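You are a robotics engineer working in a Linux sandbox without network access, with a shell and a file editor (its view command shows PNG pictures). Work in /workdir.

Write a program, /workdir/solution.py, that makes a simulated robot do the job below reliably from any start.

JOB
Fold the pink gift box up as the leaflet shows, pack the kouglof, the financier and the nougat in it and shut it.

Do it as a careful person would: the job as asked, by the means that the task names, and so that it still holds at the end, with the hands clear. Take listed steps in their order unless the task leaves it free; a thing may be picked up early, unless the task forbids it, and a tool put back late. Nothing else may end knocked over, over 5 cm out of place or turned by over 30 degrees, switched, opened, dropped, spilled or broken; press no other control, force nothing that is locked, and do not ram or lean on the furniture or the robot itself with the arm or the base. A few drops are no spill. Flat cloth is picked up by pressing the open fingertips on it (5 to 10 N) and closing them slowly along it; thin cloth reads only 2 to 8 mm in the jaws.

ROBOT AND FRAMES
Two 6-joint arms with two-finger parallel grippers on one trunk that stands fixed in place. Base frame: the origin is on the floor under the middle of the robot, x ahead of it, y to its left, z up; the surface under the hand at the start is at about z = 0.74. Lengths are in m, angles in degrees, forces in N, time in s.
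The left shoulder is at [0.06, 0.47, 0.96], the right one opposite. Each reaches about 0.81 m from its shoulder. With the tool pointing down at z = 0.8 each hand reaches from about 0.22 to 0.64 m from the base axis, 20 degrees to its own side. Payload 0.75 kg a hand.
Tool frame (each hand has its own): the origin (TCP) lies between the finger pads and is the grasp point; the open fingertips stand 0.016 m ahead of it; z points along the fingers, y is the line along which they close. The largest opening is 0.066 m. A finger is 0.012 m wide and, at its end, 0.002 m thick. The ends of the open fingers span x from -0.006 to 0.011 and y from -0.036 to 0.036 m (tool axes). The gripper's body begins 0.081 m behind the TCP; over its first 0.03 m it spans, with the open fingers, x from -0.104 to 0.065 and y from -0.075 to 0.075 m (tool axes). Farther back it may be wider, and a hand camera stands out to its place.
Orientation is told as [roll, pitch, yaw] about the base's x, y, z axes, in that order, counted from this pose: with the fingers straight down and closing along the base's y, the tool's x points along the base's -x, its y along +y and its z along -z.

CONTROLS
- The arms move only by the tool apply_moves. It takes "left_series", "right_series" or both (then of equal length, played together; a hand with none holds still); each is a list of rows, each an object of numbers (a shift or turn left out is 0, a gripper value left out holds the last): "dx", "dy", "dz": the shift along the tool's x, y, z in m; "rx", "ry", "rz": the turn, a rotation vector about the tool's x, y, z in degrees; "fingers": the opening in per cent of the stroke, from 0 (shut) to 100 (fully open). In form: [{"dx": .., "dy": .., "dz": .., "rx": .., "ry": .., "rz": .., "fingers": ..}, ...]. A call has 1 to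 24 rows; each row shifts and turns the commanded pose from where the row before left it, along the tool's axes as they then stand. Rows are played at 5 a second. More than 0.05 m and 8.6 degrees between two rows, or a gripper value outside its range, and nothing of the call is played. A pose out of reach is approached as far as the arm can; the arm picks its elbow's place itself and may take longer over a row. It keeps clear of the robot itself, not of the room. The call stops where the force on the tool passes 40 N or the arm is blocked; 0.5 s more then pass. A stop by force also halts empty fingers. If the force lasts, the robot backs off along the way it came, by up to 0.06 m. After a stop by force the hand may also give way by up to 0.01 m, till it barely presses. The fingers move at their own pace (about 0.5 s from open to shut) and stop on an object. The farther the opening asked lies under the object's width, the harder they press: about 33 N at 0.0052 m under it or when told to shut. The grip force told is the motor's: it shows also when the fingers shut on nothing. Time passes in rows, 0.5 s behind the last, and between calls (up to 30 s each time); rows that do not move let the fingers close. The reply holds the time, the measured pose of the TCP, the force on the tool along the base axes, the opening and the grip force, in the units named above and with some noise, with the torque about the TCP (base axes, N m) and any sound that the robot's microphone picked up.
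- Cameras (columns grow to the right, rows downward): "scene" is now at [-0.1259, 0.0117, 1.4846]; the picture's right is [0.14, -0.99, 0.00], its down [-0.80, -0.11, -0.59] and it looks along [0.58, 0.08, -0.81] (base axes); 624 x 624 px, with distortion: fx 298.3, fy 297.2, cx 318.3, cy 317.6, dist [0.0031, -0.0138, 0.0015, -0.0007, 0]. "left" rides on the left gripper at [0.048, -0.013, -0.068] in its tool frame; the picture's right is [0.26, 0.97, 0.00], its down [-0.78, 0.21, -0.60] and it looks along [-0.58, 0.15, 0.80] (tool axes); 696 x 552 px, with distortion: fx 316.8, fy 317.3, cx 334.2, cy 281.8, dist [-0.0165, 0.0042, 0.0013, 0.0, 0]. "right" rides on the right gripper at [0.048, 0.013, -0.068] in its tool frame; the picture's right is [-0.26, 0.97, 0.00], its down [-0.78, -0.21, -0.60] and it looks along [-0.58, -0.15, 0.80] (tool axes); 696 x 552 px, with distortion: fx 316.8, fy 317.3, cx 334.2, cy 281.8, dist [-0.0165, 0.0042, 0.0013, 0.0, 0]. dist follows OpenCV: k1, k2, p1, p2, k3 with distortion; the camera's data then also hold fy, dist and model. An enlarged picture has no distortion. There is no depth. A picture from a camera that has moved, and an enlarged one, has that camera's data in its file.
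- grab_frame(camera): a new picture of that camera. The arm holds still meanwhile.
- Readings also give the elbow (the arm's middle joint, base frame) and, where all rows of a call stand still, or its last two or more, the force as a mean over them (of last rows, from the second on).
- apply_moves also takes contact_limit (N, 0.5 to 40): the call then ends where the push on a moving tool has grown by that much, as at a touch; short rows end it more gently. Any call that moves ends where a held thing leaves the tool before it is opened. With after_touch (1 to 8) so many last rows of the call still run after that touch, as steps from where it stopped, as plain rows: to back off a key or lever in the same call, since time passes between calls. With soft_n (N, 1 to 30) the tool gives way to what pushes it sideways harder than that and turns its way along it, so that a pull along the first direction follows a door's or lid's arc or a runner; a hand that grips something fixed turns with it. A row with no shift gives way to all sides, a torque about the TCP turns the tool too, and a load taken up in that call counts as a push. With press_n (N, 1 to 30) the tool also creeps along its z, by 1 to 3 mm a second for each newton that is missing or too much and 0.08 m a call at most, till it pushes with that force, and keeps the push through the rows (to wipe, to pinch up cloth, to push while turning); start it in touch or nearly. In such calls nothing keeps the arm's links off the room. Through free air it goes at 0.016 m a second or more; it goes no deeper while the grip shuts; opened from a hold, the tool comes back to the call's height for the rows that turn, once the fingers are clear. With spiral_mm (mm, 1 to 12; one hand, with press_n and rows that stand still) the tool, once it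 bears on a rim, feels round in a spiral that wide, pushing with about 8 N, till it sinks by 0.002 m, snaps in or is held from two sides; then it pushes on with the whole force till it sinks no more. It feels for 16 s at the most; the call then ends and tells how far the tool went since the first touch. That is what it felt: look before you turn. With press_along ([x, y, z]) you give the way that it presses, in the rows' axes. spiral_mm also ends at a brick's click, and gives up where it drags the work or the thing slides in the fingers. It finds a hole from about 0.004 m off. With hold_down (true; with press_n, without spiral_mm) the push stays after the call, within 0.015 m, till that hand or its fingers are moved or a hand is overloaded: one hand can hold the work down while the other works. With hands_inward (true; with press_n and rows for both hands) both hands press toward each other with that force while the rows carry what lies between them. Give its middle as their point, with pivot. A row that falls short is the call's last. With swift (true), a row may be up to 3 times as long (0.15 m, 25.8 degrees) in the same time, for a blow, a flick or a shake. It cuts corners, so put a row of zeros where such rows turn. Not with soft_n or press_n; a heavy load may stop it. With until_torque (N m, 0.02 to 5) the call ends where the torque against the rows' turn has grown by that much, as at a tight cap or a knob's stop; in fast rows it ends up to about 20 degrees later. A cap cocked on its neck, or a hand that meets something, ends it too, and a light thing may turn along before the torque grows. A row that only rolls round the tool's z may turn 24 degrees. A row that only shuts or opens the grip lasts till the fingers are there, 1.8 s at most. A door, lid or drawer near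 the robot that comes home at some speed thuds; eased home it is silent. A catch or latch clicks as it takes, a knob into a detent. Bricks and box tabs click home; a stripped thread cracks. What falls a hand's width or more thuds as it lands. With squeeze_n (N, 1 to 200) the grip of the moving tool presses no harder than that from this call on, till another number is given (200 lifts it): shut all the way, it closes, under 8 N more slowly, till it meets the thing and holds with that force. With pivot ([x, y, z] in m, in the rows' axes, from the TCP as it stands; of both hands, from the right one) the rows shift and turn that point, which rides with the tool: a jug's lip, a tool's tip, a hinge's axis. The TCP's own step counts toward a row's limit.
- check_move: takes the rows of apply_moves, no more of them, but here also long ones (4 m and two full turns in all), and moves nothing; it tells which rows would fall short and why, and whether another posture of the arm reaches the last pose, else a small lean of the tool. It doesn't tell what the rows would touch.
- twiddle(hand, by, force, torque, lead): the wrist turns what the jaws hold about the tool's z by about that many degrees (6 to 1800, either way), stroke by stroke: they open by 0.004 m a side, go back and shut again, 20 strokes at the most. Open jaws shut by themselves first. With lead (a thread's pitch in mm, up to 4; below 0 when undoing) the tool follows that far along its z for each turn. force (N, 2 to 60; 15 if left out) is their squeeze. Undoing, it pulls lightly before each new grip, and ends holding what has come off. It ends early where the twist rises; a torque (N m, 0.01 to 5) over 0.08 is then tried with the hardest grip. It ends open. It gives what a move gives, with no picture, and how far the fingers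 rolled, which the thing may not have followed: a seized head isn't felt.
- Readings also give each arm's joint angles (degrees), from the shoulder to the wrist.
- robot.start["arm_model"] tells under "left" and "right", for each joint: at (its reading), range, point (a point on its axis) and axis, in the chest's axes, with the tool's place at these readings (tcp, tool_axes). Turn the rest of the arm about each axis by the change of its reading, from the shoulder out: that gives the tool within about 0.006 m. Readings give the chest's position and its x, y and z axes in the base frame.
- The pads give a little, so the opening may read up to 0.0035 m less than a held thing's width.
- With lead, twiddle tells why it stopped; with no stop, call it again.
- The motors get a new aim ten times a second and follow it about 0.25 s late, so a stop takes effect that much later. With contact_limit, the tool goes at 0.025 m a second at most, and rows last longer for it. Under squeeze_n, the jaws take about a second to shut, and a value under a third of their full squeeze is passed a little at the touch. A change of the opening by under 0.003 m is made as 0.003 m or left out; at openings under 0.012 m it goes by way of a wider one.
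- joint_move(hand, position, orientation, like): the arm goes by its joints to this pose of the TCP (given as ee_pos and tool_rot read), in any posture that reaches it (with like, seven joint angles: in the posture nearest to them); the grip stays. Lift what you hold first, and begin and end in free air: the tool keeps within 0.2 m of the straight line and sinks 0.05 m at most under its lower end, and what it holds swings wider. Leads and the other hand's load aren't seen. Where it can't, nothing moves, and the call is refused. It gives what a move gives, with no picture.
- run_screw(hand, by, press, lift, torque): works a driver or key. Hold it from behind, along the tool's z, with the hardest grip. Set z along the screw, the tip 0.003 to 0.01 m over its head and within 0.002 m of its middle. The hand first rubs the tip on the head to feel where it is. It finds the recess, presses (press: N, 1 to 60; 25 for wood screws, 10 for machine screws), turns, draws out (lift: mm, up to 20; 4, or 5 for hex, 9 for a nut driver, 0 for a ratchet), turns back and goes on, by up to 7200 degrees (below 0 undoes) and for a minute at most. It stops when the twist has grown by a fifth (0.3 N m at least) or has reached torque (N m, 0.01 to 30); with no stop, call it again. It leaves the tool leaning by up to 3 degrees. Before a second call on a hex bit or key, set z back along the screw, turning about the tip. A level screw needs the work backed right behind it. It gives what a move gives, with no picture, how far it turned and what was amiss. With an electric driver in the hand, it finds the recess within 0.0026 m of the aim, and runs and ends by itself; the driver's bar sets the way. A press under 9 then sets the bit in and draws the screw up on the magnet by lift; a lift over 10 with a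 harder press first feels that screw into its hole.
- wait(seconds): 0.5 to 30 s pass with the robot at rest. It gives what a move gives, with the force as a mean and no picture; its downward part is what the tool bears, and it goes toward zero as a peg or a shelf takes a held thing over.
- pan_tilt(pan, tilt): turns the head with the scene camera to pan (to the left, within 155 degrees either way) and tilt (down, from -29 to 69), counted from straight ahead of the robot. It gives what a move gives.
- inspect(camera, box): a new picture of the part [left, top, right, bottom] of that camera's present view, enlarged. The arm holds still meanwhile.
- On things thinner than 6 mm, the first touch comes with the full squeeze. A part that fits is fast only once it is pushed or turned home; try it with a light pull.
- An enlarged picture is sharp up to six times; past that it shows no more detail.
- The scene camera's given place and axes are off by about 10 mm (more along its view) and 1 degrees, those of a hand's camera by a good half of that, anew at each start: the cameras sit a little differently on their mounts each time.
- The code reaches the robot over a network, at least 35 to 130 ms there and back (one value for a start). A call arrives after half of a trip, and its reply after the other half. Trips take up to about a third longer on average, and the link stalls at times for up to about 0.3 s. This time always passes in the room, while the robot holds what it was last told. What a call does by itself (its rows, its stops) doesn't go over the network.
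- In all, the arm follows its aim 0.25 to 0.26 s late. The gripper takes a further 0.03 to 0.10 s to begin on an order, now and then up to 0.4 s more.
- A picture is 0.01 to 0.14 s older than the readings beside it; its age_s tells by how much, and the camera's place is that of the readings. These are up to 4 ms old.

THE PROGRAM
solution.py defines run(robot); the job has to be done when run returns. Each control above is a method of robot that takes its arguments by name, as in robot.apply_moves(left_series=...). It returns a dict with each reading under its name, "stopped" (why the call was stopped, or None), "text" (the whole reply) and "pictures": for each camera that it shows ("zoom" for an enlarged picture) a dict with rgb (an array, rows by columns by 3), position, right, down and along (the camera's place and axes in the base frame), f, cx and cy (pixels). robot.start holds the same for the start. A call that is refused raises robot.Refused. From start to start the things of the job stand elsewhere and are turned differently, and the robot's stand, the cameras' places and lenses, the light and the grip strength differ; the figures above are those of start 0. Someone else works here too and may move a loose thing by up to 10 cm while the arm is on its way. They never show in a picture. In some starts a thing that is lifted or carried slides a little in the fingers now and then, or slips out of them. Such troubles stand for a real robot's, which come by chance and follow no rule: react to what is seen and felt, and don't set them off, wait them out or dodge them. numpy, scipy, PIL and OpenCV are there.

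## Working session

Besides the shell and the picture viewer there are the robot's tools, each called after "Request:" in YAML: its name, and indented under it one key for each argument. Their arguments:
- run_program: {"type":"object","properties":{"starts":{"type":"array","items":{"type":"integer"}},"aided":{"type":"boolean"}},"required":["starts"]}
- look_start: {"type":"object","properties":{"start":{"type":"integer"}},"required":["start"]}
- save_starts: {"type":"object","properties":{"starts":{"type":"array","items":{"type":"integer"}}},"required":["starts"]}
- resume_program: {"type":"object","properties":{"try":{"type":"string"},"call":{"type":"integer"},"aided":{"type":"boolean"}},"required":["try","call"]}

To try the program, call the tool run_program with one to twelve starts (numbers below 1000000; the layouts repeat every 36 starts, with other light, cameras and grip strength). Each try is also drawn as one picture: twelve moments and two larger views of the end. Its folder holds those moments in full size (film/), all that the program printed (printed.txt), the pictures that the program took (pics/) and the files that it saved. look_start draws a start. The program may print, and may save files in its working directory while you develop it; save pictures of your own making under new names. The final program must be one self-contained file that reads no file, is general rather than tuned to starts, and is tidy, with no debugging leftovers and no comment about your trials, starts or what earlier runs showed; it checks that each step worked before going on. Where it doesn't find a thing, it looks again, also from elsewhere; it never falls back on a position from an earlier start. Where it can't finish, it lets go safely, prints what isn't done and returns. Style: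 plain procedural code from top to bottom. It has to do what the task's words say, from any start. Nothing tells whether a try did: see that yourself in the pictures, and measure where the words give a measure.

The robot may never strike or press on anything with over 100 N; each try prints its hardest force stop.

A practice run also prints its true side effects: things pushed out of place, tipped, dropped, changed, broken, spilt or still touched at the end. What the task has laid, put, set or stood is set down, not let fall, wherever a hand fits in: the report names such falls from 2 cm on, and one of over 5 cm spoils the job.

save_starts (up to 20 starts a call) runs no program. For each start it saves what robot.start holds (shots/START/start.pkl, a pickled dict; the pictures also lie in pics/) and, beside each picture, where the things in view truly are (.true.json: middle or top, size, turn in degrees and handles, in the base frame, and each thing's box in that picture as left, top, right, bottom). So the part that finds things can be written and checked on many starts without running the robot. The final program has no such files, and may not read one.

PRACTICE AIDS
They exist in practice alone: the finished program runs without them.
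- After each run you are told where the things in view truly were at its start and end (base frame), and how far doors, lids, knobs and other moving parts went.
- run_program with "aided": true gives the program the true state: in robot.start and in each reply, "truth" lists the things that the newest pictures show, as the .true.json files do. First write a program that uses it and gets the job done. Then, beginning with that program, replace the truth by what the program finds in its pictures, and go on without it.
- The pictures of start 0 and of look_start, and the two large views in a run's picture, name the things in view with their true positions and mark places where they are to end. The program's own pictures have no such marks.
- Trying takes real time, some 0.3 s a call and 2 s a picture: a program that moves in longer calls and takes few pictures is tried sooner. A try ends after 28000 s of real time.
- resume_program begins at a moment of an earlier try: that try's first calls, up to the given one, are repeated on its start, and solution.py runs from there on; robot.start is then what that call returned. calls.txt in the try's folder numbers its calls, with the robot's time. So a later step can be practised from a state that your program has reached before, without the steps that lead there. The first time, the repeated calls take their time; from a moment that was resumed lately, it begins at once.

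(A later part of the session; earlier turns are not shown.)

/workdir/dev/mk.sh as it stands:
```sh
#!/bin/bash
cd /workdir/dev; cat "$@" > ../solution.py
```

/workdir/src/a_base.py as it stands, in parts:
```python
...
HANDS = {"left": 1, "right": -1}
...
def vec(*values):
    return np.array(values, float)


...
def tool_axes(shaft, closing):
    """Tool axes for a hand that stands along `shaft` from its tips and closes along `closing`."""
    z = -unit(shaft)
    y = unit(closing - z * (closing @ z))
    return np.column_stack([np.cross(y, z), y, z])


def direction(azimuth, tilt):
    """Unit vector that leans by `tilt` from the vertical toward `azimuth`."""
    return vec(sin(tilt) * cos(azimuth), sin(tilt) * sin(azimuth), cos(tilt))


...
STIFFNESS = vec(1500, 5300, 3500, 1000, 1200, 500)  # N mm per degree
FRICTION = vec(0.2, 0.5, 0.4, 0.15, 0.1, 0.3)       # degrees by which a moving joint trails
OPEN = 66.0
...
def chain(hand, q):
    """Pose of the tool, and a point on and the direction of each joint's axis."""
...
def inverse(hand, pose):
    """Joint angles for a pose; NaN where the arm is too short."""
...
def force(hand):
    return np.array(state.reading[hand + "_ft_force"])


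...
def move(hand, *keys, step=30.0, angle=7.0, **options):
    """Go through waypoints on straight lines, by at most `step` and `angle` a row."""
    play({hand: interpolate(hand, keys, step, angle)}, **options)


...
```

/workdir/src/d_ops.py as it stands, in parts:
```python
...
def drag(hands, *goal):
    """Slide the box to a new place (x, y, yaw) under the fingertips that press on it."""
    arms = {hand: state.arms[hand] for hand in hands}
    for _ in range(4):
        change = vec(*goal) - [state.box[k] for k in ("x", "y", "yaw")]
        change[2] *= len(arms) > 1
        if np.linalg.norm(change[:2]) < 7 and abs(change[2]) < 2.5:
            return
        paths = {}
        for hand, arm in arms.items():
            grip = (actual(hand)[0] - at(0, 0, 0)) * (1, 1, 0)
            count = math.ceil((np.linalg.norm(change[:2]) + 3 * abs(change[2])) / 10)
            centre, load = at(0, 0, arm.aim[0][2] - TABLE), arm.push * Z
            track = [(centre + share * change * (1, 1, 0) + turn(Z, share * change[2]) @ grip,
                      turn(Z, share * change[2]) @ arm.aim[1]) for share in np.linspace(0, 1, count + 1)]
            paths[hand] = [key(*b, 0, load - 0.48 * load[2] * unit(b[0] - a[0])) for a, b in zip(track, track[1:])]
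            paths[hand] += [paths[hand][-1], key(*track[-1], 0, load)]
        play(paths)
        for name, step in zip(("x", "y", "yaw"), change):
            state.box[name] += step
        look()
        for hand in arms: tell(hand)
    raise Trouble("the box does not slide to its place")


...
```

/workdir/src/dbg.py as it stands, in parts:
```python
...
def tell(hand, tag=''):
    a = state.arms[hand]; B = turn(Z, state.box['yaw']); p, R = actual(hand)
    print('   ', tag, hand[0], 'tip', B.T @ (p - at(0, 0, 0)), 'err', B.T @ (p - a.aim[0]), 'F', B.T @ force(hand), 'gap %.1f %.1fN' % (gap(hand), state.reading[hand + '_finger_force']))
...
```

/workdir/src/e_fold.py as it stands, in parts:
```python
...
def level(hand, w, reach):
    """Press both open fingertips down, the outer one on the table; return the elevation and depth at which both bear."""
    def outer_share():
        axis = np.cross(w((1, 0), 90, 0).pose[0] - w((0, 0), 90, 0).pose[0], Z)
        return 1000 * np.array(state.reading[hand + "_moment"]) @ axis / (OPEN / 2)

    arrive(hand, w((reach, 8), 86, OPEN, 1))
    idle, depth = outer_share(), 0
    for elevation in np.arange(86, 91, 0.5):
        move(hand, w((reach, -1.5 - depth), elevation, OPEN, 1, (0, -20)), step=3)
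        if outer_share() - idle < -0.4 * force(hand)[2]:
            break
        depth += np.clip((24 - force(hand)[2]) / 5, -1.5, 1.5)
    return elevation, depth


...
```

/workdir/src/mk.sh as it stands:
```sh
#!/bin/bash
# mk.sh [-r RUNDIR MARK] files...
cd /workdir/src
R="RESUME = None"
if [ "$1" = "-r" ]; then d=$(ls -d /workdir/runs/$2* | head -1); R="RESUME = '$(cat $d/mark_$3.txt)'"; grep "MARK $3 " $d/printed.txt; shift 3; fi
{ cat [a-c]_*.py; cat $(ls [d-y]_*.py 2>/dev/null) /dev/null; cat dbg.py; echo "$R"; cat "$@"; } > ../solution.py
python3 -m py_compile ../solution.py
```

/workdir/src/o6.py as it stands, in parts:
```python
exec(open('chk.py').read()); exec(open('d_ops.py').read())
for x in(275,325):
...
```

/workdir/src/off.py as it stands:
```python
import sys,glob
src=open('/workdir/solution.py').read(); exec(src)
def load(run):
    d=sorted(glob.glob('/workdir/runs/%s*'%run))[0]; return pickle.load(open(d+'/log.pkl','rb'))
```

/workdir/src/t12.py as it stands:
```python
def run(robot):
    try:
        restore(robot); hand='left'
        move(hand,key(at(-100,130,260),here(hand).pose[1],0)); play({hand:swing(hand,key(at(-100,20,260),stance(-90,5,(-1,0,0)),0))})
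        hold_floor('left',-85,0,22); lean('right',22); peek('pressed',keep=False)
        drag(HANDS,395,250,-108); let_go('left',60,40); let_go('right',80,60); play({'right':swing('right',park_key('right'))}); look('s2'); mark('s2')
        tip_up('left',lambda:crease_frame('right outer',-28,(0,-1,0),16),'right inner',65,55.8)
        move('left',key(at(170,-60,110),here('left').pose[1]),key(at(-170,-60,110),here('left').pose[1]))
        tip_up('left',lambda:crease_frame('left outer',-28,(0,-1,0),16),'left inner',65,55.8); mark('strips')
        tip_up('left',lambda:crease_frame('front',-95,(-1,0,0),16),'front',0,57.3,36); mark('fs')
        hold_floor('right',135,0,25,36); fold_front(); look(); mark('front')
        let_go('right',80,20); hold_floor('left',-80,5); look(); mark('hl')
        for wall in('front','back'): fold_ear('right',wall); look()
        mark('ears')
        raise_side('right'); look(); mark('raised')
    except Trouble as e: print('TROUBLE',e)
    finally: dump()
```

```bash
cd /workdir/src; cat b_see.py c_cal.py chk.py lay.py
```

```text
# ---------------------------------------------------------------- box model

def panel_table():
    """Each panel's parent, a point on its hinge, the way it points and its outline, on the flat blank."""
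    def mirrored(half):
        return half + [(-u, v) for u, v in reversed(half)]

    panels = {
        "floor": (None, (0, 0), (0, 1), mirrored([(108.2, -51.5), (108.2, 51.5)])),
        "front": ("floor", (0, -51.5), (0, -1),
                  mirrored([(4, -98.6), (9, -102.5), (11, -108.8), (105.3, -108.8), (105.3, -51.5)])),
        "back": ("floor", (0, 51.5), (0, 1), mirrored([(105.3, 51.5), (105.3, 109.3)])),
        "lid": ("back", (0, 109.3), (0, 1), mirrored([(97.3, 109.3), (97.3, 209)])),
        "flap": ("lid", (0, 209), (0, 1),
                 mirrored([(92.2, 209), (92.2, 238), (89.5, 249), (82, 257.5), (70, 260.8)])),
    }
    ear = [(105.3, 54.3), (148.5, 54.3), (152.5, 58), (152.5, 91), (127.3, 105.2), (105.3, 106.7)]
    wing = [(97.3, 111.5), (105, 113), (117, 119.5), (130, 132.5), (145.7, 154.5), (145.7, 185.5), (97.3, 202)]
    for side, s in (("left", -1), ("right", 1)):
        for name, parent, hinge, outline in (
                ("front ear", "front", 105.3, [(u, -v) for u, v in reversed(ear)]),
                ("back ear", "back", 105.3, ear),
                ("wing", "lid", 97.3, wing),
                ("outer", "floor", 108.2, [(108.2, -52.5), (166.3, -52.5), (166.3, 52.5), (108.2, 52.5)]),
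                ("top", side + " outer", 166.3, [(166.3, -48.5), (173.2, -48.5), (173.2, 48.5), (166.3, 48.5)]),
                ("inner", side + " top", 173.2, [(173.2, -48.3), (229, -46), (229, -9.5), (231.5, -9.5),
                                                 (231.5, 9.5), (229, 9.5), (229, 46), (173.2, 48.3)])):
            panels[side + " " + name] = (parent, (s * hinge, 0), (s, 0), [(s * u, v) for u, v in outline[::s]])
    return {name: SimpleNamespace(parent=parent, hinge=vec(*hinge, CARD / 2), outward=vec(*outward, 0),
                                  outline=np.array([(u, v, CARD / 2) for u, v in outline]))
            for name, (parent, hinge, outward, outline) in panels.items()}


PANELS = panel_table()
HINGES = list(PANELS)[1:]


def placements(box):
    """For each panel, the rotation and shift that take it from the flat blank into the room."""
    placed = {"floor": (turn(Z, box["yaw"]), vec(box["x"], box["y"], TABLE))}
    for name in HINGES:
        panel = PANELS[name]
        axes, shift = placed[panel.parent]
        fold = turn(vec(panel.outward[1], -panel.outward[0], 0), box[name])
        placed[name] = axes @ fold, shift + axes @ (panel.hinge - fold @ panel.hinge)
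    return placed


def flat_box(x, y, yaw):
    return {"x": x, "y": y, "yaw": yaw, **dict.fromkeys(HINGES, 0.0)}


def corners(box):
    return [PANELS[name].outline @ axes.T + shift for name, (axes, shift) in placements(box).items()]


def at(u, v, z):
    """A point of the box frame, in the room."""
    return vec(state.box["x"], state.box["y"], TABLE) + along(u, v, z)


def along(u, v, z):
    """A direction of the box frame, in the room."""
    return turn(Z, state.box["yaw"]) @ vec(u, v, z)


def border_samples(spacing=5.0):
    """Points on the panels' borders: their panel's number, place and direction on the flat blank."""
    samples = []
    for number, panel in enumerate(PANELS.values()):
        for a, b in zip(panel.outline, np.roll(panel.outline, -1, axis=0)):
            count = int(np.linalg.norm(b - a) / spacing)
            samples += [(number, *(a + (b - a) * (i + 0.5) / count), *unit(b - a)) for i in range(count)]
    samples = np.array(samples)
    return samples[:, 0].astype(int), samples[:, 1:4], samples[:, 4:]


BORDER_PANEL, BORDER_POINT, BORDER_WAY = border_samples()


def border(box, eye, chosen=slice(None)):
    """Border points on the faces that look toward `eye`, and the border's direction at each."""
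    placed = placements(box).values()
    axes = np.array([p[0] for p in placed])[BORDER_PANEL[chosen]]
    points = np.einsum("nij,nj->ni", axes, BORDER_POINT[chosen]) + np.array([p[1] for p in placed])[BORDER_PANEL[chosen]]
    facing = np.sign(np.sum((eye - points) * axes[:, :, 2], axis=1, keepdims=True))
    return points + axes[:, :, 2] * facing * CARD / 2, np.einsum("nij,nj->ni", axes, BORDER_WAY[chosen])


# ---------------------------------------------------------------- pictures

def as_view(picture, camera):
    """A picture with its lens and told place; for a hand's camera also its place in the tool."""
    left, _, right = np.linalg.svd(np.array([picture["right"], picture["down"], picture["along"]]).T)
    rgb = cv2.GaussianBlur(picture["rgb"].astype(np.float32), (0, 0), 0.7)
    view = SimpleNamespace(camera=camera, rgb=rgb, told=(1000 * np.array(picture["position"]), left @ right),
                           focal=vec(picture["f"], picture.get("fy", picture["f"])),
                           centre=vec(picture["cx"], picture["cy"]), dist=picture.get("dist", [0] * 5))
    if camera in HANDS:
        point, axes = read_pose(camera)
        view.joints = read_joints(camera)
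        view.told = axes.T @ (view.told[0] - point), axes.T @ view.told[1]
    view.pose = camera_pose(view)
    return view


def camera_pose(view, mount=None, offset=None):
    mount = state.mounts[view.camera] if mount is None else mount
    point, axes = view.told[0] + view.told[1] @ mount[3:], view.told[1] @ turn(mount[:3], 1)
    if view.camera not in HANDS:
        return point, axes
    tips, tool = forward(view.camera, view.joints + (state.arms[view.camera].offset if offset is None else offset))
    return tips + tool @ point, tool @ axes


def project(view, points, pose=None):
    origin, axes = pose or view.pose
    local = (points - origin) @ axes
    x, y = np.moveaxis(np.clip(local[..., :2] / np.maximum(local[..., 2:], 1), -1.8, 1.8), -1, 0)
    k1, k2, p1, p2, k3 = view.dist
    r2 = np.minimum(x * x + y * y, 2.4)
    gain = 1 + k1 * r2 + k2 * r2 ** 2 + k3 * r2 ** 3
    return view.centre + view.focal * np.stack([x * gain + 2 * p1 * x * y + p2 * (r2 + 2 * x * x),
                                                y * gain + p1 * (r2 + 2 * y * y) + 2 * p2 * x * y], -1)


def sample(image, pixels):
    pixels = pixels.astype(np.float32)
    return cv2.remap(image, pixels[..., 0], pixels[..., 1], cv2.INTER_LINEAR, borderMode=cv2.BORDER_CONSTANT)


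def photograph(camera):
    return as_view(call("grab_frame", camera=camera)["pictures"][camera], camera)


def close_up(points, margin=25):
    """An enlarged picture of the head camera that holds these points."""
    pixels = project(state.overview, np.asarray(points))
    low, high = pixels.min(0), pixels.max(0)
    size = state.overview.rgb.shape[0]
    half = int(min(max(52, (high - low).max() / 2 + margin / 3), size / 2 - 1))
    u, v = np.clip((low + high) / 2, half, size - half).astype(int).tolist()
    reply = call("inspect", camera="scene", box=[u - half, v - half, u + half, v + half])
    return as_view(reply["pictures"]["zoom"], "scene")


def blueness(rgb):
    return np.log((rgb[..., 2] + 8) / (rgb[..., 1] + 8))


def pink_score(rgb):
    """+1 on the card's pink, -1 on wood and gold, 0 on what is dark or grey."""
    redness = np.log((rgb[..., 0] + 8) / (rgb[..., 1] + 8))
    blue, lit = blueness(rgb), rgb[..., 0] > 105
    needed = 0.085 * np.clip((255 - rgb[..., 1]) / 35, 0.2, 1)
    pink = lit & (blue > -0.085) & (redness > needed) & (redness + blue > needed * 1.15)
    return pink.astype(np.float32) - (lit & (blue < -0.1))


def silhouette(outlines, shape):
    mask = np.zeros(shape[:2], np.uint8)
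    for outline in outlines:
        cv2.fillPoly(mask, [np.round(outline * 8).astype(np.int32)], 1, shift=3)
    return mask


def search(view, box, reach, turns, cell=4.0):
    """The shift and turn on the table that lay the box's silhouette best on the pink in a picture."""
    eye, size = view.pose[0], int(310 / cell)
    span = int(reach / cell) + size
    grid = np.arange(-span, span + 1) * cell
    gx, gy = np.meshgrid(box["x"] + grid, box["y"] + grid)
    score = pink_score(sample(view.rgb, project(view, np.dstack([gx, gy, np.full_like(gx, TABLE + CARD)]))))
    found = []
    for yaw in box["yaw"] + np.asarray(turns):
        shadows = [eye[:2] + (c[:, :2] - eye[:2]) * (eye[2] - TABLE - CARD) / (eye[2] - c[:, 2:])
                   for c in corners({**box, "yaw": yaw})]
        inside = silhouette([(s - (box["x"], box["y"])) / cell + size for s in shadows], (2 * size + 1,) * 2)
        around = cv2.dilate(inside, np.ones((13, 13), np.uint8))
        template = 2 * inside.astype(np.float32) - around
        _, best, _, (i, j) = cv2.minMaxLoc(cv2.matchTemplate(score, template, cv2.TM_CCORR))
        found.append((best / around.sum(), grid[i + size], grid[j + size], yaw))
    quality, dx, dy, yaw = max(found)
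    return {**box, "x": box["x"] + dx, "y": box["y"] + dy, "yaw": yaw}, quality


def find_edges(view, box, reach, pose=None):
    """Where the pink ends near the box's predicted silhouette: sample numbers, pixels and normals."""
    pose = pose or view.pose
    points, ways = border(box, pose[0])
    pixels = project(view, points, pose)
    tangent = project(view, points + ways, pose) - pixels
    normals = tangent[:, ::-1] * (1, -1) / (np.linalg.norm(tangent, axis=1, keepdims=True) + 1e-9)
    outlines = [np.linspace(c, np.roll(c, -1, axis=0), 4, endpoint=False, axis=1).reshape(-1, 3) for c in corners(box)]
    mask = silhouette([project(view, o, pose) for o in outlines], view.rgb.shape)
    scale = view.focal[0] / np.maximum((points - pose[0]) @ pose[1][:, 2], 40)[:, None]

    def covered(millimetres):
        return sample(mask, (pixels + normals * scale * millimetres)[None])[0] > 0

    normals *= np.where(covered(3) & ~covered(-3), -1, 1)[:, None]
    free = covered(-3) & ~covered(3) & ~covered(6)
    steps = np.arange(-reach - 4, reach + 4.1, 0.5)
    colours = sample(view.rgb, pixels[:, None] + normals[:, None] * steps[:, None])
    blue, score = blueness(colours), pink_score(colours)
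    valid = (score[:, :-16] > 0) & (colours[:, 16:, 0] > 100) & (blue[:, :-16] - blue[:, 16:] > 0.045)
    strength = np.where(valid, colours[:, 6:-10, 2] - colours[:, 10:-6, 2] + 60 * (blue[:, 5:-11] - blue[:, 11:-5]), 0)
    weights = np.maximum(strength - 0.75 * strength.max(1, keepdims=True), 0)
    weights *= np.abs(np.arange(weights.shape[1]) - strength.argmax(1)[:, None]) < 4
    chosen = np.flatnonzero(free & (strength.max(1) > 7))
    shift = weights[chosen] @ steps[8:-8] / weights[chosen].sum(1)
    return chosen, pixels[chosen] + normals[chosen] * shift[:, None], normals[chosen]


def edge_errors(view, box, edges, pose=None):
    pose = pose or view.pose
    chosen, pixels, normals = edges
    return np.sum((project(view, border(box, pose[0], chosen)[0], pose) - pixels) * normals, axis=1)


def robust_fit(errors, spread, noise):
    """Parameters, near zero by `spread`, that make the errors small; outliers count little."""
    def residuals(x):
        e = errors(x * spread) / noise
        return np.r_[np.sign(e) * np.sqrt(np.log1p(e * e)), x]

    return least_squares(residuals, np.zeros(len(spread)), diff_step=None, max_nfev=15, xtol=1e-4).x * spread


def fit_box(view, box, spreads, reaches=(16, 8, 4, 3)):
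    """Fit the named entries of the box to a picture; also tell which border samples agree."""
    names, spread, start = list(spreads), vec(*spreads.values()), dict(box)
    for reach in reaches:
        edges = find_edges(view, box, reach)
        if len(edges[0]) < 12:
            return start, []

        def changed(x):
            return {**start, **{name: start[name] + d for name, d in zip(names, x)}}

        box = changed(robust_fit(lambda x: edge_errors(view, changed(x), edges), spread, max(1.0, reach / 4)))
    return box, edges[0][np.abs(edge_errors(view, box, edges)) < 1.5]


def fit_camera(view, box, reaches):
    """The camera's pose as the flat blank's outline tells it, and the edges that tell so."""
    pose = view.pose
    for reach in reaches:
        edges = find_edges(view, box, reach, pose)
        if len(edges[0]) < 30:
            return None

        def changed(x, start=pose):
            return start[0] + x[3:], start[1] @ turn(x[:3], 1)

        pose = changed(robust_fit(lambda x: edge_errors(view, box, edges, changed(x)), vec(3, 3, 3, 15, 15, 15),
                                  max(0.7, reach / 5)))
    good = np.abs(edge_errors(view, box, edges, pose)) < 1.5
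    return tuple(part[good] for part in edges) if good.sum() > max(30, 0.6 * len(good)) else None


# ---------------------------------------------------------------- calibration

MOUNT_SPREAD = {"scene": vec(1, 1, 1, 8, 8, 12), "left": vec(0.6, 0.6, 0.6, 4, 4, 6), "right": vec(0.6, 0.6, 0.6, 4, 4, 6)}
OFFSET_SPREAD = vec(1.5, 1.5, 1.5, 3, 3, 3)


def park_key(hand):
    return key((270, 430 * HANDS[hand], 985), TOOL_DOWN, OPEN)


def find_blank():
    """Look for the flat blank on the whole table."""
    for _ in range(3):
        state.overview = photograph("scene")
        box, quality = search(state.overview, flat_box(360, 160, -90), 260, range(-180, 180, 4))
        if quality > 0.3:
            return box
    raise Trouble("the flat box is not in sight")


def survey_poses(hand, count):
    """Poses, as unlike as may be, from which a hand's camera looks down on the blank."""
    far = max(540, max(c[:, 0].max() for c in corners(state.box)) - 20)
    found = []
    for (u, v), height, azimuth, tilt, spin in itertools.product(
            ((-130, 50), (0, 110), (130, 50)), (95, 165), range(0, 360, 45), (12, 30, 46), range(0, 360, 45)):
        axes = tool_axes(direction(azimuth, tilt), direction(spin, 90))
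        look = axes @ unit((-0.3, 0, 0.95))
        if look[2] > -0.78:
            continue
        pose = at(u, v, 0) + look * height / look[2], axes
        wrist = pose[0] - axes @ WRIST_TO_TIPS
        q = inverse(hand, pose)
        if (reachable(hand, pose, 14) and abs(q[3]) < 95 and q[4] > 25 and pose[0][0] > 235
                and max(wrist[0], pose[0][0] + 60) + 50 < far and np.linalg.norm(wrist - shoulder(hand)) > 260):
            found.append(q)
    if len(found) < 3 * count:
        raise Trouble("the %s hand cannot look at the blank" % hand)
    found = np.array(found)
    scaled = found / (25, 35, 60, 35, 35, 90)
    picked = [np.argmin(np.abs(scaled - np.median(scaled, axis=0)).sum(1))]
    while len(picked) < count:
        picked.append(np.argmax(np.linalg.norm(scaled[:, None] - scaled[picked], axis=2).min(1)))
    return [forward(hand, q) for q in sorted(found[picked], key=lambda q: q[5] + q[3] / 2)]


def adjust(shots):
    """Fit the joints' offsets, the cameras' mounts and the blank's place to all edges seen so far."""
    cameras, boxes = list(state.mounts), list({id(box): box for _, box, _ in shots}.values())
    spread = np.r_[np.concatenate([MOUNT_SPREAD[c] for c in cameras]), OFFSET_SPREAD, OFFSET_SPREAD,
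                   np.tile((30, 30, 4), len(boxes))]
    starts = [vec(box["x"], box["y"], box["yaw"]) for box in boxes]

    def apply(x):
        state.mounts = dict(zip(cameras, x[:18].reshape(3, 6)))
        for hand, offset in zip(HANDS, x[18:30].reshape(2, 6)):
            state.arms[hand].offset = offset
        for box, start, change in zip(boxes, starts, x[30:].reshape(-1, 3)):
            box["x"], box["y"], box["yaw"] = start + change
        for view, _, _ in shots:
            view.pose = camera_pose(view)

    def errors(x):
        apply(x)
        return np.concatenate([edge_errors(*shot) for shot in shots])

    rough = least_squares(lambda x: np.r_[errors(x * spread) / 3, x], np.zeros(len(spread)), loss="soft_l1",
                          max_nfev=25).x
    apply(least_squares(lambda x: np.r_[errors(x * spread) / 1.5, x / 2], rough, loss="cauchy", max_nfev=25).x * spread)
    return [np.median(np.abs(edge_errors(*shot))) for shot in shots]


def survey_shot(view, box):
    """Match one picture with the flat blank, though its camera's place is known only roughly."""
    told = view.pose
    seen, _ = search(view, box, 70, range(-12, 13, 2))
    back = turn(Z, box["yaw"] - seen["yaw"])
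    view.pose = back @ (told[0] - (seen["x"], seen["y"], 0)) + (box["x"], box["y"], 0), back @ told[1]
    edges = fit_camera(view, box, (24, 14, 8, 4, 3))
    view.pose = told
    return edges and (view, box, edges)


def calibrate(hand):
    """Learn where the hand really is from how its camera sees the flat blank."""
    arm = state.arms[hand]
    box = find_blank()
    shots = [survey_shot(close_up(np.vstack(corners(box))), box)]
    state.box = box
    for pose in survey_poses(hand, 8):
        play({hand: swing(hand, key(*pose, OPEN)) + [key(*pose, OPEN)]})
        shots.append(survey_shot(photograph(hand), box))
    play({hand: swing(hand, park_key(hand))})
    state.shots += [shot for shot in shots if shot]
    misfits = adjust(state.shots)
    print(hand, np.round(misfits, 2), [len(s[2][0]) for s in state.shots], np.round(arm.offset, 2), np.round(state.mounts[hand], 1))
    state.overview.pose = camera_pose(state.overview)
    for name, other in state.arms.items():
        other.joints = inverse(name, other.aim)
        other.aim = forward(name, other.joints + other.offset - getattr(other, "known", 0))
        other.joints, other.known = inverse(name, other.aim), other.offset


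def begin(robot):
    state.robot, state.reading, state.shots = robot, robot.start, []
    state.arms = {hand: new_arm(hand) for hand in HANDS}
    state.mounts = {camera: np.zeros(6) for camera in MOUNT_SPREAD}
    play({hand: swing(hand, park_key(hand)) for hand in HANDS})
    call("pan_tilt", pan=10, tilt=53)
# offline: reach and clearance
exec(open('/workdir/src/a_base.py').read()); exec(open('/workdir/src/b_see.py').read())
np.set_printoptions(linewidth=200, suppress=True, precision=0)
state.arms={h:SimpleNamespace(offset=np.zeros(6)) for h in HANDS}
def block(x,y,d,n=9):
    g=[np.linspace(a,b,max(2,int(abs(b-a)/n)+1)) for a,b in(x,y,d)]
    P=np.array(list(itertools.product(*g))); s=np.any([(P[:,i]==g[i][0])|(P[:,i]==g[i][-1]) for i in range(3)],0)
    return P[s]*(1,1,-1)
def parts(opening):
    F=[]
    for d in np.arange(0,98,4.):
        hw=6.25+21.75*min(d,71)/71; t=2+min(d,71)*0.4
        F+=[(x-3.5*min(d,71)/71,opening/2+y,-d) for x in np.linspace(-hw,hw,5) for y in(0,t)]
    F=np.array(F); tip=F[:,2]>-50
    return {'fing':np.r_[F[~tip],F[~tip]*(1,-1,1)],'tips':np.r_[F[tip],F[tip]*(1,-1,1)],'rail':block((-34,27),(-75,75),(97,116)),'brkt':block((-108,-34),(-21,21),(112,151)),
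            'cam':block((28,66),(-23,23),(60,100)),'body':block((-35,35),(-35,35),(116,250),14)}
def cloud(k): return {n:k.pose[0]+P@k.pose[1].T for n,P in parts(OPEN if k.opening is None else k.opening).items()}
def to_panel(P,box,name,placed):
    A,s=placed[name]; L=(P-s)@A; O=PANELS[name].outline[:,:2]; a,b=O,np.roll(O,-1,0); e=b-a
    t=np.clip(np.einsum('pij,ij->pi',L[:,None,:2]-a,e)/(e*e).sum(1),0,1); d=np.linalg.norm(L[:,None,:2]-a-t[...,None]*e,axis=2).min(1)
    ins=(((a[:,1]>L[:,1:2])!=(b[:,1]>L[:,1:2]))&(L[:,:1]<a[:,0]+(L[:,1:2]-a[:,1])*e[:,0]/(e[:,1]+1e-9))).sum(1)%2
    return (np.hypot(d*(1-ins),L[:,2]-1.5)-1.5).min()
def check(hand,k,box,skip=(),other=None,lim=12,leaf=565):
    C=cloud(k); pl=placements(box); out=[]
    for n,P in C.items():
        c={'table':P[:,2].min()-TABLE,'plat':np.maximum(P[:,0]-170,P[:,2]-833).min(),'leaf':np.maximum(leaf-P[:,0],P[:,2]-1005).min()}
        if n=='tips': del c['table']
        for name in PANELS:
            if name not in skip and (n!='tips' or abs(pl[name][0][2,2])<0.98): c[name]=to_panel(P,box,name,pl)
        if other is not None: c['hand']=min(np.linalg.norm(P[::3,None]-Q[::3],axis=2).min() for Q in cloud(other).values())
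        out+=['%s-%s %.0f'%(n,o,v) for o,v in c.items() if v<lim]
    q=inverse(hand,k.pose)
    return '%s %s %s'%('ok ' if reachable(hand,k.pose,3) else 'NO ',q,', '.join(out))
def panel_key(box,name,u,v,heading,flip,opening=0,push=(0,0,0)):
    axes,shift=placements(box)[name]
    return key(shift+axes@vec(u,v,CARD/2),tool_axes(axes@direction(heading,90),flip*axes[:,2]),opening,push)
import json,glob,pickle
exec(open('/workdir/src/chk.py').read())
LAY={}
for s in range(20):
    T={}
    for f in glob.glob('/workdir/shots/%d/pics/*.true.json'%s):
        for t in json.load(open(f))['things']: T[t['name']]=t
    b=T['pink gift box']; f=T['financier']; c=np.array(f['centre'][:2])*1000
    k,n=[np.array(T[x]['centre'][:2])*1000 for x in('kouglof','nougat')]; a=unit(k-n); w=vec(-a[1],a[0])
    LAY[s]=dict(box=(b['centre'][0]*1000,b['centre'][1]*1000,b['yaw']),dish=np.array([c+i*130*a+j*55*w for i,j in((1,1),(1,-1),(-1,-1),(-1,1))]),cakes=[k,c,n],yaw=f['yaw'])
def clear(box,dish):
    P=np.concatenate([np.linspace(p,q,30) for p,q in zip(dish,np.roll(dish,-1,0))]); P=np.c_[P,np.full(len(P),TABLE+1.5)]; pl=placements(box)
    return min(to_panel(P,box,n,pl) for n in PANELS if abs(pl[n][0][2,2])>.9)
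if __name__=='__main__':
  for s,L in LAY.items():
    r=[]
    for x,yaw in((385,-90),(340,-90),(385,-105),(325,-64)):
        b={**flat_box(x,0,yaw),'back':0 if yaw==-64 else 90}
        y=300
        while y>0 and clear({**b,'y':y},L['dish'])>15: y-=10
        r.append(y+10)
    print(s,np.round(L['box']),'dish',np.round(L['cakes'][1]),'%4.0f'%L['yaw'],'min y',r,'cake dist',[round(np.linalg.norm(c-(60,-470))) for c in L['cakes']])
```

```bash
cd /workdir; ls runs | tail -8; cat runs/049*/printed.txt | head -40; cat src/o5.py; cat dev/mont.py; sed -n 137,165p runs/049*/calls.txt | cut -c1-200
```

```text
042_start8
043_start8
044_start8
045_start8
046_start8
047_start8
048_start8
049_start8
#148 pressed (315 193 -63.0) back 86, lid -24, flap 14, lbe -21, rbe -21
#151  (388 248 -103.0) back 78, lid -24, flap 14, lbe -21, rbe -21
     l tip [-88.9   6.4   3.4] err [-3.1  0.5  0.4] F [-2.3  4.4 21.5] gap 0.0 18.2N
     r tip [ 89.  -20.4   2.2] err [ 4.2  9.4 -0.7] F [ 5.5 -0.1 25.1] gap 0.0 20.2N
#153  (389 246 -106.0) back 78, lid -24, flap 14, lbe -21, rbe -21
     l tip [-88.5   8.4   3.6] err [1.5 1.3 0.6] F [-1.   3.  22.9] gap 0.0 18.7N
     r tip [ 88.6 -20.8   2.1] err [ 1.7  5.2 -0.7] F [-2.1 -0.7 19.9] gap 0.0 20.7N
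#159 s2 (389 245 -106.0) back 78, lid -24, flap 14, lbe -21, rbe -21
MARK s2 call 159 clock 259.1 real 104
    scoop e0 88.5 d 5.1 94:52/13,13 126:52/13,30 130:52/13,28
#182  (394 248 -107.0) back 78, lid -24, flap 14, lbe -21, rbe -21, ri 20
TROUBLE a move was stopped: stopped in row 4 (left hand): the force on the tool passed its limit at 40 N (the readings are from after the stop); the commanded pose is now the measured one
import sys
exec(open('off.py').read())
log,views=load(sys.argv[1]); lo,hi=int(sys.argv[2]),int(sys.argv[3]); h=sys.argv[4]
box=[v for v in views if v[0]<=lo+3][-1][4] if len(sys.argv)<6 else dict(zip(('x','y','yaw'),eval(sys.argv[5])))
B=turn(Z,box['yaw']); o=vec(box['x'],box['y'],TABLE); state.arms={}
for n,hs,arms,r in log:
    if lo<=n<=hi and h in hs:
        state.reading=r; state.arms[h]=SimpleNamespace(offset=arms[h][5]); p,R=actual(h); s=B.T@-R[:,2]
        print(n,'t%.1f'%r['clock'],B.T@(p-o),'err',B.T@(p-arms[h][1][0]),'shaft',np.degrees(np.arcsin(s[:2])),'F',B.T@force(h),'g %.1f/%.0f'%(gap(h),r[h+'_finger_force']))
#!/usr/bin/env python3
"""mont.py RUN kind [cols] [size] [from] [to] -> /tmp/m.png"""
import sys,glob
from PIL import Image,ImageDraw
run=sorted(glob.glob(f'/workdir/runs/{int(sys.argv[1]):03d}_*'))[0] if sys.argv[1].isdigit() else (sorted(glob.glob('/workdir/runs/*'),key=lambda p:int(p.split('/')[-1].split('_')[0]))[-1] if sys.argv[1]=='L' else sys.argv[1])
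kind=sys.argv[2]; cols=int(sys.argv[3]) if len(sys.argv)>3 else 3; sz=int(sys.argv[4]) if len(sys.argv)>4 else 480
fs=[f for f in glob.glob(run+'/pics/*.png') if any(k in f.split('/')[-1] for k in kind.split(',')) and not f.split('/')[-1].startswith('000')]
fs.sort(key=lambda f:int(f.split('/')[-1].split('_')[0]))
a=int(sys.argv[5]) if len(sys.argv)>5 else 0; b=int(sys.argv[6]) if len(sys.argv)>6 else None
print(run,len(fs)); fs=fs[a:b]
W=Image.new('RGB',(sz*cols,sz*((len(fs)+cols-1)//cols)))
for i,f in enumerate(fs):
    im=Image.open(f); im.thumbnail((sz,sz),Image.LANCZOS); ImageDraw.Draw(im).text((3,3),f.split('/')[-1][:-4],fill=(0,0,255))
    W.paste(im,(sz*(i%cols),sz*(i//cols)))
W.save('/tmp/m.png')
137 225.5 s inspect
138 227.3 s apply_moves
139 229.4 s apply_moves
140 231.0 s apply_moves
141 232.8 s apply_moves
142 233.9 s apply_moves
143 235.0 s apply_moves
144 236.1 s apply_moves
145 237.5 s apply_moves
146 238.3 s apply_moves
147 239.1 s apply_moves
148 239.2 s inspect
149 244.7 s apply_moves
150 245.7 s apply_moves
151 245.8 s inspect
152 247.6 s apply_moves
153 247.7 s inspect
154 249.2 s apply_moves
155 250.6 s apply_moves
156 252.0 s apply_moves
157 253.6 s apply_moves
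158 259.1 s apply_moves
159 259.2 s inspect
160 262.6 s apply_moves
161 264.3 s apply_moves
162 265.7 s apply_moves
163 266.5 s apply_moves
164 267.4 s apply_moves
165 268.2 s apply_moves
```

View /tmp/leaf.png

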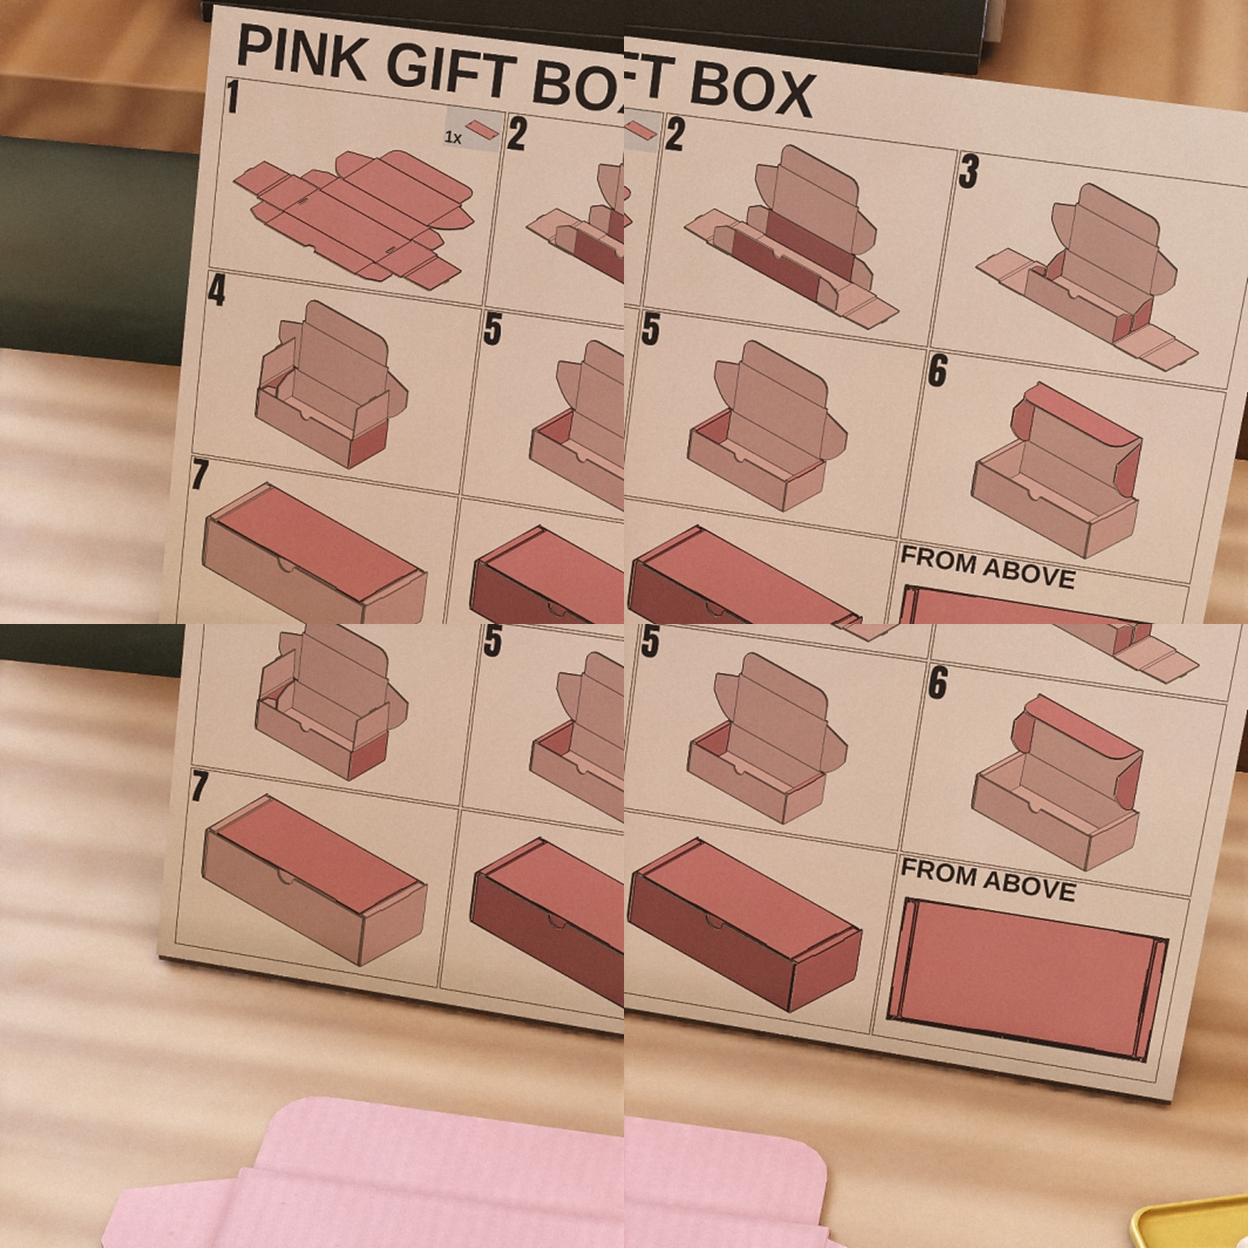

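```bash
cd /workdir/src; python3 o5.py 049 159 190 left 402,250,-107 | cut -c1-170
```

```text
160 t262.6 [206.3 -28.2 102.2] err [ 0.3  0.2 -1.3] shaft [  4.2 -16.3] F [-2.8 -2.8  0.2] g 65.7/0
161 t264.3 [206.4 -28.2  12.8] err [ 0.4  0.1 -0.7] shaft [  4.4 -16.1] F [-0.1 -0.6  1.7] g 65.7/0
162 t265.7 [203.9 -31.3   3.4] err [-2.1 -2.9 -0.6] shaft [  4.5 -15.6] F [-4.5 -4.  27.5] g 63.8/0
163 t266.5 [203.2 -31.5   3.1] err [-2.7 -3.2 -1.4] shaft [  4.1 -15.3] F [-1.4 -1.5 16.7] g 65.0/0
164 t267.4 [203.4 -31.2   2.8] err [-2.5 -2.8  0.1] shaft [  3.7 -15.6] F [-3.  -3.6 21.1] g 64.4/0
165 t268.2 [203.5 -31.4   2.9] err [-2.4 -3.1  1.1] shaft [  3.1 -15.6] F [-2.1 -3.  19.9] g 64.5/0
166 t269.0 [203.5 -31.3   2.9] err [-2.4 -3.   2.2] shaft [  3.  -15.6] F [-1.8 -4.3 22.1] g 64.5/0
167 t269.8 [204.2 -31.7   3.1] err [-1.7 -3.3  3.1] shaft [  2.3 -15.8] F [-0.4 -2.1 22. ] g 65.9/1
168 t271.4 [203.8 -31.6   3.2] err [ 0.5 -3.1  1.8] shaft [  1.7 -15.9] F [ 1.7 -0.6 17.2] g 58.7/17
169 t273.1 [205.9 -31.8   6.3] err [ 3.8 -3.3  1.6] shaft [ -3.8 -16.5] F [ 6.4  2.7 13.4] g 51.7/13
170 t274.1 [205.5 -32.    8.4] err [ 3.7 -3.5  2.6] shaft [ -7.5 -16.4] F [ 5.2  3.2 16.6] g 51.7/13
171 t275.1 [204.9 -31.9  10. ] err [ 3.6 -3.4  3.2] shaft [-10.9 -16.2] F [ 4.6  2.3 18.7] g 51.7/13
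172 t276.2 [204.4 -32.   12.1] err [ 3.7 -3.5  3.9] shaft [-14.9 -16.4] F [ 4.4  1.8 20. ] g 51.7/13
173 t277.2 [203.7 -32.2  14. ] err [ 3.7 -3.7  4.4] shaft [-19.1 -15.9] F [ 2.1  0.9 21.8] g 51.7/13
174 t278.3 [203.1 -31.9  15.8] err [ 4.  -3.4  4.7] shaft [-23.  -16.2] F [ 1.7  0.3 21. ] g 51.7/13
175 t279.3 [201.9 -32.1  17.6] err [ 3.8 -3.6  5. ] shaft [-26.8 -16.5] F [-0.9 -3.  23.9] g 51.7/12
176 t280.3 [201.  -32.1  19.5] err [ 4.1 -3.6  5.1] shaft [-30.2 -16.7] F [-1.1 -4.4 24.6] g 51.7/13
177 t281.3 [199.6 -31.9  20.8] err [ 4.  -3.3  4.8] shaft [-33.7 -16.6] F [-3.4 -7.  29.6] g 51.7/13
178 t282.3 [198.2 -31.8  22.3] err [ 3.9 -3.2  4. ] shaft [-37.4 -16.5] F [-1.  -3.5 27.5] g 51.7/13
180 t288.7 [192.3 -29.3  26.6] err [ 0.8 -0.7 -1.8] shaft [-37.7 -16.6] F [ 1.5  1.9 -2.3] g 65.5/0
181 t290.9 [206.1 -27.8  52.6] err [ 0.3  0.6 -0.7] shaft [  0.1 -16.3] F [-2.2 -2.1  0.4] g 65.5/0
183 t294.6 [-166.1  -60.   108.5] err [ 3.9 -0.  -1.5] shaft [ -0.2 -16.2] F [ 0.5 -2.  -0.7] g 65.5/0
184 t295.6 [-197.9  -28.5  100.6] err [ 3.3 -0.5 -2.9] shaft [ -4.6 -16.2] F [ 1.7 -1.9  0. ] g 65.5/0
185 t297.3 [-199.6  -28.1   11.6] err [ 1.6 -0.1 -1.9] shaft [ -4.3 -16.1] F [-1.1  0.3  0.8] g 65.5/0
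186 t298.3 [-199.3  -29.    11.1] err [ 1.9 -1.  -2.4] shaft [ -4.4 -15.5] F [-0.9 -0.5 -3.1] g 65.5/0
187 t299.3 [-201.3  -26.9   14. ] err [-0.1  1.1  0.5] shaft [ -3.8 -16.2] F [-0.9  3.1 -1.8] g 65.5/0
188 t300.3 [-201.4  -28.2   13.8] err [-0.2 -0.2  0.3] shaft [ -3.8 -15.9] F [-0.8  0.7 -2.1] g 65.5/0
189 t302.4 [-201.3  -29.9   10.7] err [-0.1 -1.9  6.6] shaft [ -3.8 -16.4] F [ 0.9 -2.2  5.3] g 65.1/0
```

```bash
cd /workdir/src; python3 o5.py 047 183 207 left | cut -c1-170; grep -v '^ ' ../runs/047*/printed.txt
```

```text
183 t290.7 [177.1 -50.  112.8] err [-3.5  6.5  2.8] shaft [  0.2 -17.8] F [-2.8 -1.9 -0.2] g 65.9/0
184 t291.7 [207.4 -17.1 105.2] err [-5.   8.   1.6] shaft [  4.  -17.8] F [-2.8 -2.4  0.2] g 65.9/0
185 t293.3 [209.4 -17.2  16.2] err [-3.   7.8  2.7] shaft [  3.8 -17.8] F [-0.   0.5  0.9] g 65.9/0
186 t294.4 [211.4 -23.8  13.3] err [-1.   1.3 -0.3] shaft [  3.5 -16. ] F [-3.5 -1.3  0.4] g 65.9/0
187 t295.4 [212.9 -24.8  13.6] err [0.6 0.3 0. ] shaft [  3.5 -16.1] F [-1.6 -0.   0.1] g 65.9/0
188 t297.0 [208.8 -29.    2.9] err [-3.5 -4.  -1.1] shaft [  4.  -15.6] F [-5.7 -3.2 26.9] g 64.3/0
189 t297.8 [208.5 -29.2   2.7] err [-3.8 -4.2 -1.6] shaft [  3.7 -15.3] F [-2.1 -0.7 16.8] g 65.1/0
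190 t298.6 [208.1 -29.    2.5] err [-4.1 -4.  -0.1] shaft [  3.1 -15.5] F [-1.9 -1.2 16.7] g 65.1/0
191 t299.4 [208.2 -29.    2.4] err [-4.1 -4.   1.5] shaft [  2.9 -15.5] F [-3.6 -2.2 20.8] g 65.1/0
192 t300.2 [208.6 -29.1   2.4] err [-3.6 -4.1  2.5] shaft [  2.3 -15.6] F [-0.3 -1.1 20.5] g 65.9/0
193 t301.8 [211.1 -29.1   3.3] err [ 1.4 -4.1  2.6] shaft [  1.3 -16. ] F [ 4.2  1.6 16.5] g 58.0/12
194 t302.9 [212.9 -29.6   6.1] err [ 4.4 -4.7  1.8] shaft [ -4.2 -16.1] F [ 6.8  4.  13.7] g 52.8/16
195 t303.9 [212.2 -30.1   8.1] err [ 4.  -5.1  2.7] shaft [ -8. -16.] F [ 6.   2.3 16.6] g 52.6/15
196 t305.0 [211.8 -29.7   9.9] err [ 4.1 -4.8  3.4] shaft [-11.6 -15.6] F [ 5.1  3.  17.2] g 52.6/15
197 t306.0 [211.  -29.9  11.7] err [ 3.9 -5.   4.1] shaft [-15.8 -15.5] F [ 3.8  2.3 19.3] g 52.6/16
198 t307.0 [210.5 -29.9  14.1] err [ 4.2 -5.   5.2] shaft [-19.6 -15.3] F [ 3.7  2.7 17.9] g 51.9/13
199 t308.0 [209.8 -30.3  15.8] err [ 4.4 -5.4  5.8] shaft [-23.7 -15.2] F [-0.2 -0.2 22.6] g 51.9/13
200 t309.0 [208.8 -30.3  17.4] err [ 4.4 -5.4  5.8] shaft [-27.3 -15.5] F [-1.8 -3.6 24.2] g 51.9/13
201 t310.0 [207.7 -29.9  19. ] err [ 4.5 -5.   5.6] shaft [-30.8 -15.5] F [-2.  -3.8 23.5] g 51.9/14
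202 t311.1 [206.6 -29.9  20.7] err [ 4.6 -5.   5.7] shaft [-34.4 -15.5] F [-2.2 -5.4 28.9] g 51.9/13
203 t312.1 [205.1 -29.7  22.2] err [ 4.5 -4.9  5.1] shaft [-38.1 -15.3] F [ 0.1 -3.3 26.4] g 51.8/14
205 t318.5 [199.7 -26.6  26.5] err [ 1.8 -1.8 -2. ] shaft [-38.4 -15.1] F [ 2.4  2.6 -2.5] g 65.9/0
206 t320.6 [213.6 -27.2  52.5] err [ 1.5 -2.2 -0.7] shaft [ -0.7 -15.9] F [-3.  -2.4  1.6] g 65.9/0
#137 off (315 193 -63.0) back 79, lid -6, flap 14
MARK back call 137 clock 221.0 real 41
#148  (386 245 -104.0) back 71, lid -6, flap 14
#150  (387 244 -106.0) back 71, lid -6, flap 14
#156 s2 (365 232 -106.0) back 72, lid -5, flap 14
MARK s2 call 156 clock 252.3 real 91
#182  (368 219 -107.0) back 72, lid -5, flap 14, li 20
#207  (373 223 -107.0) back 72, lid -5, flap 14, li 20, ri 21
MARK strips call 207 clock 320.6 real 175
```

```bash
cd /workdir/src; python3 o5.py 047 159 172 left | cut -c1-170; cat > /tmp/c.py <<'E'
exec(open('/workdir/src/chk.py').read())
np.set_printoptions(precision=2)
for p in [(450,430),(420,400),(339,66),(300,330),(500,250),(560,400)]:
    pose=(vec(*p,743),tool_axes(direction(180,16),direction(80,90)))
    q=inverse('left',pose); _,pv,ln=chain('left',q); J=np.cross(ln,pose[0]-pv)
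    C=(J.T/STIFFNESS)@J*np.pi/180
    print(p,q.round(),C[2],'fric mm',np.abs(J[:,2])@FRICTION*np.pi/180)
E
python3 /tmp/c.py
```

```text
159 t258.4 [-181.7  -46.    12.8] err [ 1.9 -0.2 -0.8] shaft [ -4.1 -16.1] F [-1.4  1.9 -1.8] g 65.7/0
160 t259.4 [-183.   -44.6   14.6] err [0.6 1.3 1.1] shaft [ -3.8 -16. ] F [ 0.4 -0.2 -1.9] g 65.7/0
161 t260.5 [-182.8  -45.    14.1] err [0.8 0.9 0.6] shaft [ -3.8 -16.3] F [-0.3  0.3  0. ] g 65.7/0
162 t261.9 [-181.8  -51.     4.6] err [ 1.8 -5.2  0.5] shaft [ -4.1 -15.8] F [ 2.5 -5.9 29. ] g 64.5/0
163 t262.7 [-181.1  -51.     4.3] err [ 2.5 -5.1 -0.4] shaft [ -3.7 -15.5] F [-0.7 -0.2 12.7] g 65.2/0
164 t263.5 [-181.7  -50.6    3.8] err [ 1.9 -4.8  0.9] shaft [ -3.3 -15.8] F [ 1.8 -8.6 31.6] g 64.8/0
165 t264.3 [-181.3  -51.1    3.6] err [ 2.2 -5.2 -0.6] shaft [ -2.7 -15.4] F [ 0.8 -0.6 14. ] g 65.4/0
166 t265.1 [-181.8  -50.7    3.3] err [ 1.7 -4.9  0.9] shaft [ -2.4 -15.7] F [ 1.1 -8.5 31.1] g 65.0/0
167 t265.9 [-181.5  -50.8    3.3] err [ 2.  -4.9 -0.3] shaft [ -2.1 -15.6] F [-0.6 -2.3 17.2] g 65.0/0
168 t267.5 [-183.4  -50.9    4.2] err [-2.4 -5.1 -0.6] shaft [ -1.5 -15.7] F [-4.   1.6  8.9] g 51.7/8
169 t269.1 [-182.   -51.     6.4] err [-2.3 -5.2 -1.8] shaft [  3.5 -15.6] F [-1.3  1.5 11.8] g 51.4/11
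170 t270.1 [-181.5  -50.9    8.4] err [-2.2 -5.  -0.8] shaft [  7.2 -15.8] F [-2.8 -0.1 13.7] g 51.4/9
171 t271.1 [-181.4  -50.4   10.2] err [-2.5 -4.6 -0. ] shaft [ 10.6 -15.8] F [-2.2 -6.9 25.6] g 51.2/10
172 t272.1 [-180.6  -50.1   12.1] err [-2.3 -4.3 -0.3] shaft [ 14.6 -16. ] F [-2.8 -9.7 28. ] g 51.2/10
(450, 430) [  7.  25. 124.  -7.  16.   4.] [ 0.93 -0.13  0.77] fric mm 5.00625175534348
(420, 400) [ 13.  22. 129. -16.  13.  18.] [ 0.84 -0.23  0.67] fric mm 4.6808258867923715
(339, 66) [ 61.  40.  92. -21.  42.  66.] [ 0.51 -0.77  1.12] fric mm 6.127482067357308
(300, 330) [ 37.  15. 146. -58.  11.  84.] [ 0.44 -0.32  0.35] fric mm 3.432467596081205
(500, 250) [ 30.  37.  97. -15.  32.  32.] [ 0.9  -0.5   1.17] fric mm 6.238597179066444
(560, 400) [ 9. 38. 96. -5. 31.  3.] [ 1.08 -0.17  1.25] fric mm 6.418855301324159
```

```bash
cd /workdir/src; python3 - <<'E'
import re
s=open('e_fold.py').read()
s=s.replace('''    idle, depth = outer_share(), 0
    for elevation in np.arange(86, 91, 0.5):
        move(hand, w((reach, -1.5 - depth), elevation, OPEN, 1, (0, -20)), step=3)
        if outer_share() - idle < -0.4 * force(hand)[2]:
            break
        depth += np.clip((24 - force(hand)[2]) / 5, -1.5, 1.5)
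''','''    idle, depth = outer_share(), -2
    move(hand, *[w((reach, 0.5), 86, OPEN, 1, (0, -n)) for n in (0, 3, 6, 9, 12, 14, 16, 18)], step=3)
    for elevation in np.arange(86, 91, 0.5):
        move(hand, w((reach, -1.5 - depth), elevation, OPEN, 1, (0, -20)), step=3)
        if outer_share() - idle < -0.4 * force(hand)[2] < -6:
            break
        depth += np.clip((23 - force(hand)[2]) / 4, 0, 2) - (force(hand)[2] > 32)
''')
open('e_fold.py','w').write(s)
s=open('d_ops.py').read()
s=s.replace("        for hand in arms: tell(hand)\n","")
open('d_ops.py','w').write(s)
s=open('t12.py').read()
s=s.replace("drag(HANDS,395,250,-108);","[drag(HANDS,*g) for g in ((335,202,-68),(355,218,-80),(375,235,-95),(395,250,-108))];")
open('t12.py','w').write(s)
E
./mk.sh -r 048 back t12.py; BOX=1 python3 dry.py
```

```text
MARK back call 137 clock 225.4 real 52

run:988 hold_floor:839 press:683 l: rail-plat 7;
run:988 hold_floor:839 press:685 l: rail-plat 7;
run:993 tip_up:825 scoop:800 l: rail-back 3; rail-lid -0; rail-left back ear 4; rail-left wing 0;
run:993 tip_up:825 scoop:809 l: rail-back -1; rail-lid -1; rail-left back ear 1; rail-left wing -1;
run:994 fold_front:873 l: tips-front 3;
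run:994 fold_front:874 l: tips-front -1;
run:995 hold_floor:839 press:685 l: fing-front 7;
run:996 fold_ear:894 arrive:677 r: tips-right front ear 6;
run:996 fold_ear:895 r: tips-right front ear -1; brkt-right wing 3; fing-right front ear 8;
run:996 fold_ear:899 r: brkt-right wing 3;
run:996 fold_ear:894 arrive:677 r: fing-right wing 6; tips-right back ear 6;
run:996 fold_ear:895 r: tips-right back ear -1; cam-right front ear 7;
run:998 raise_side:909 r: tips-right inner -1;
run:998 raise_side:913 r: tips-right inner -1;
```

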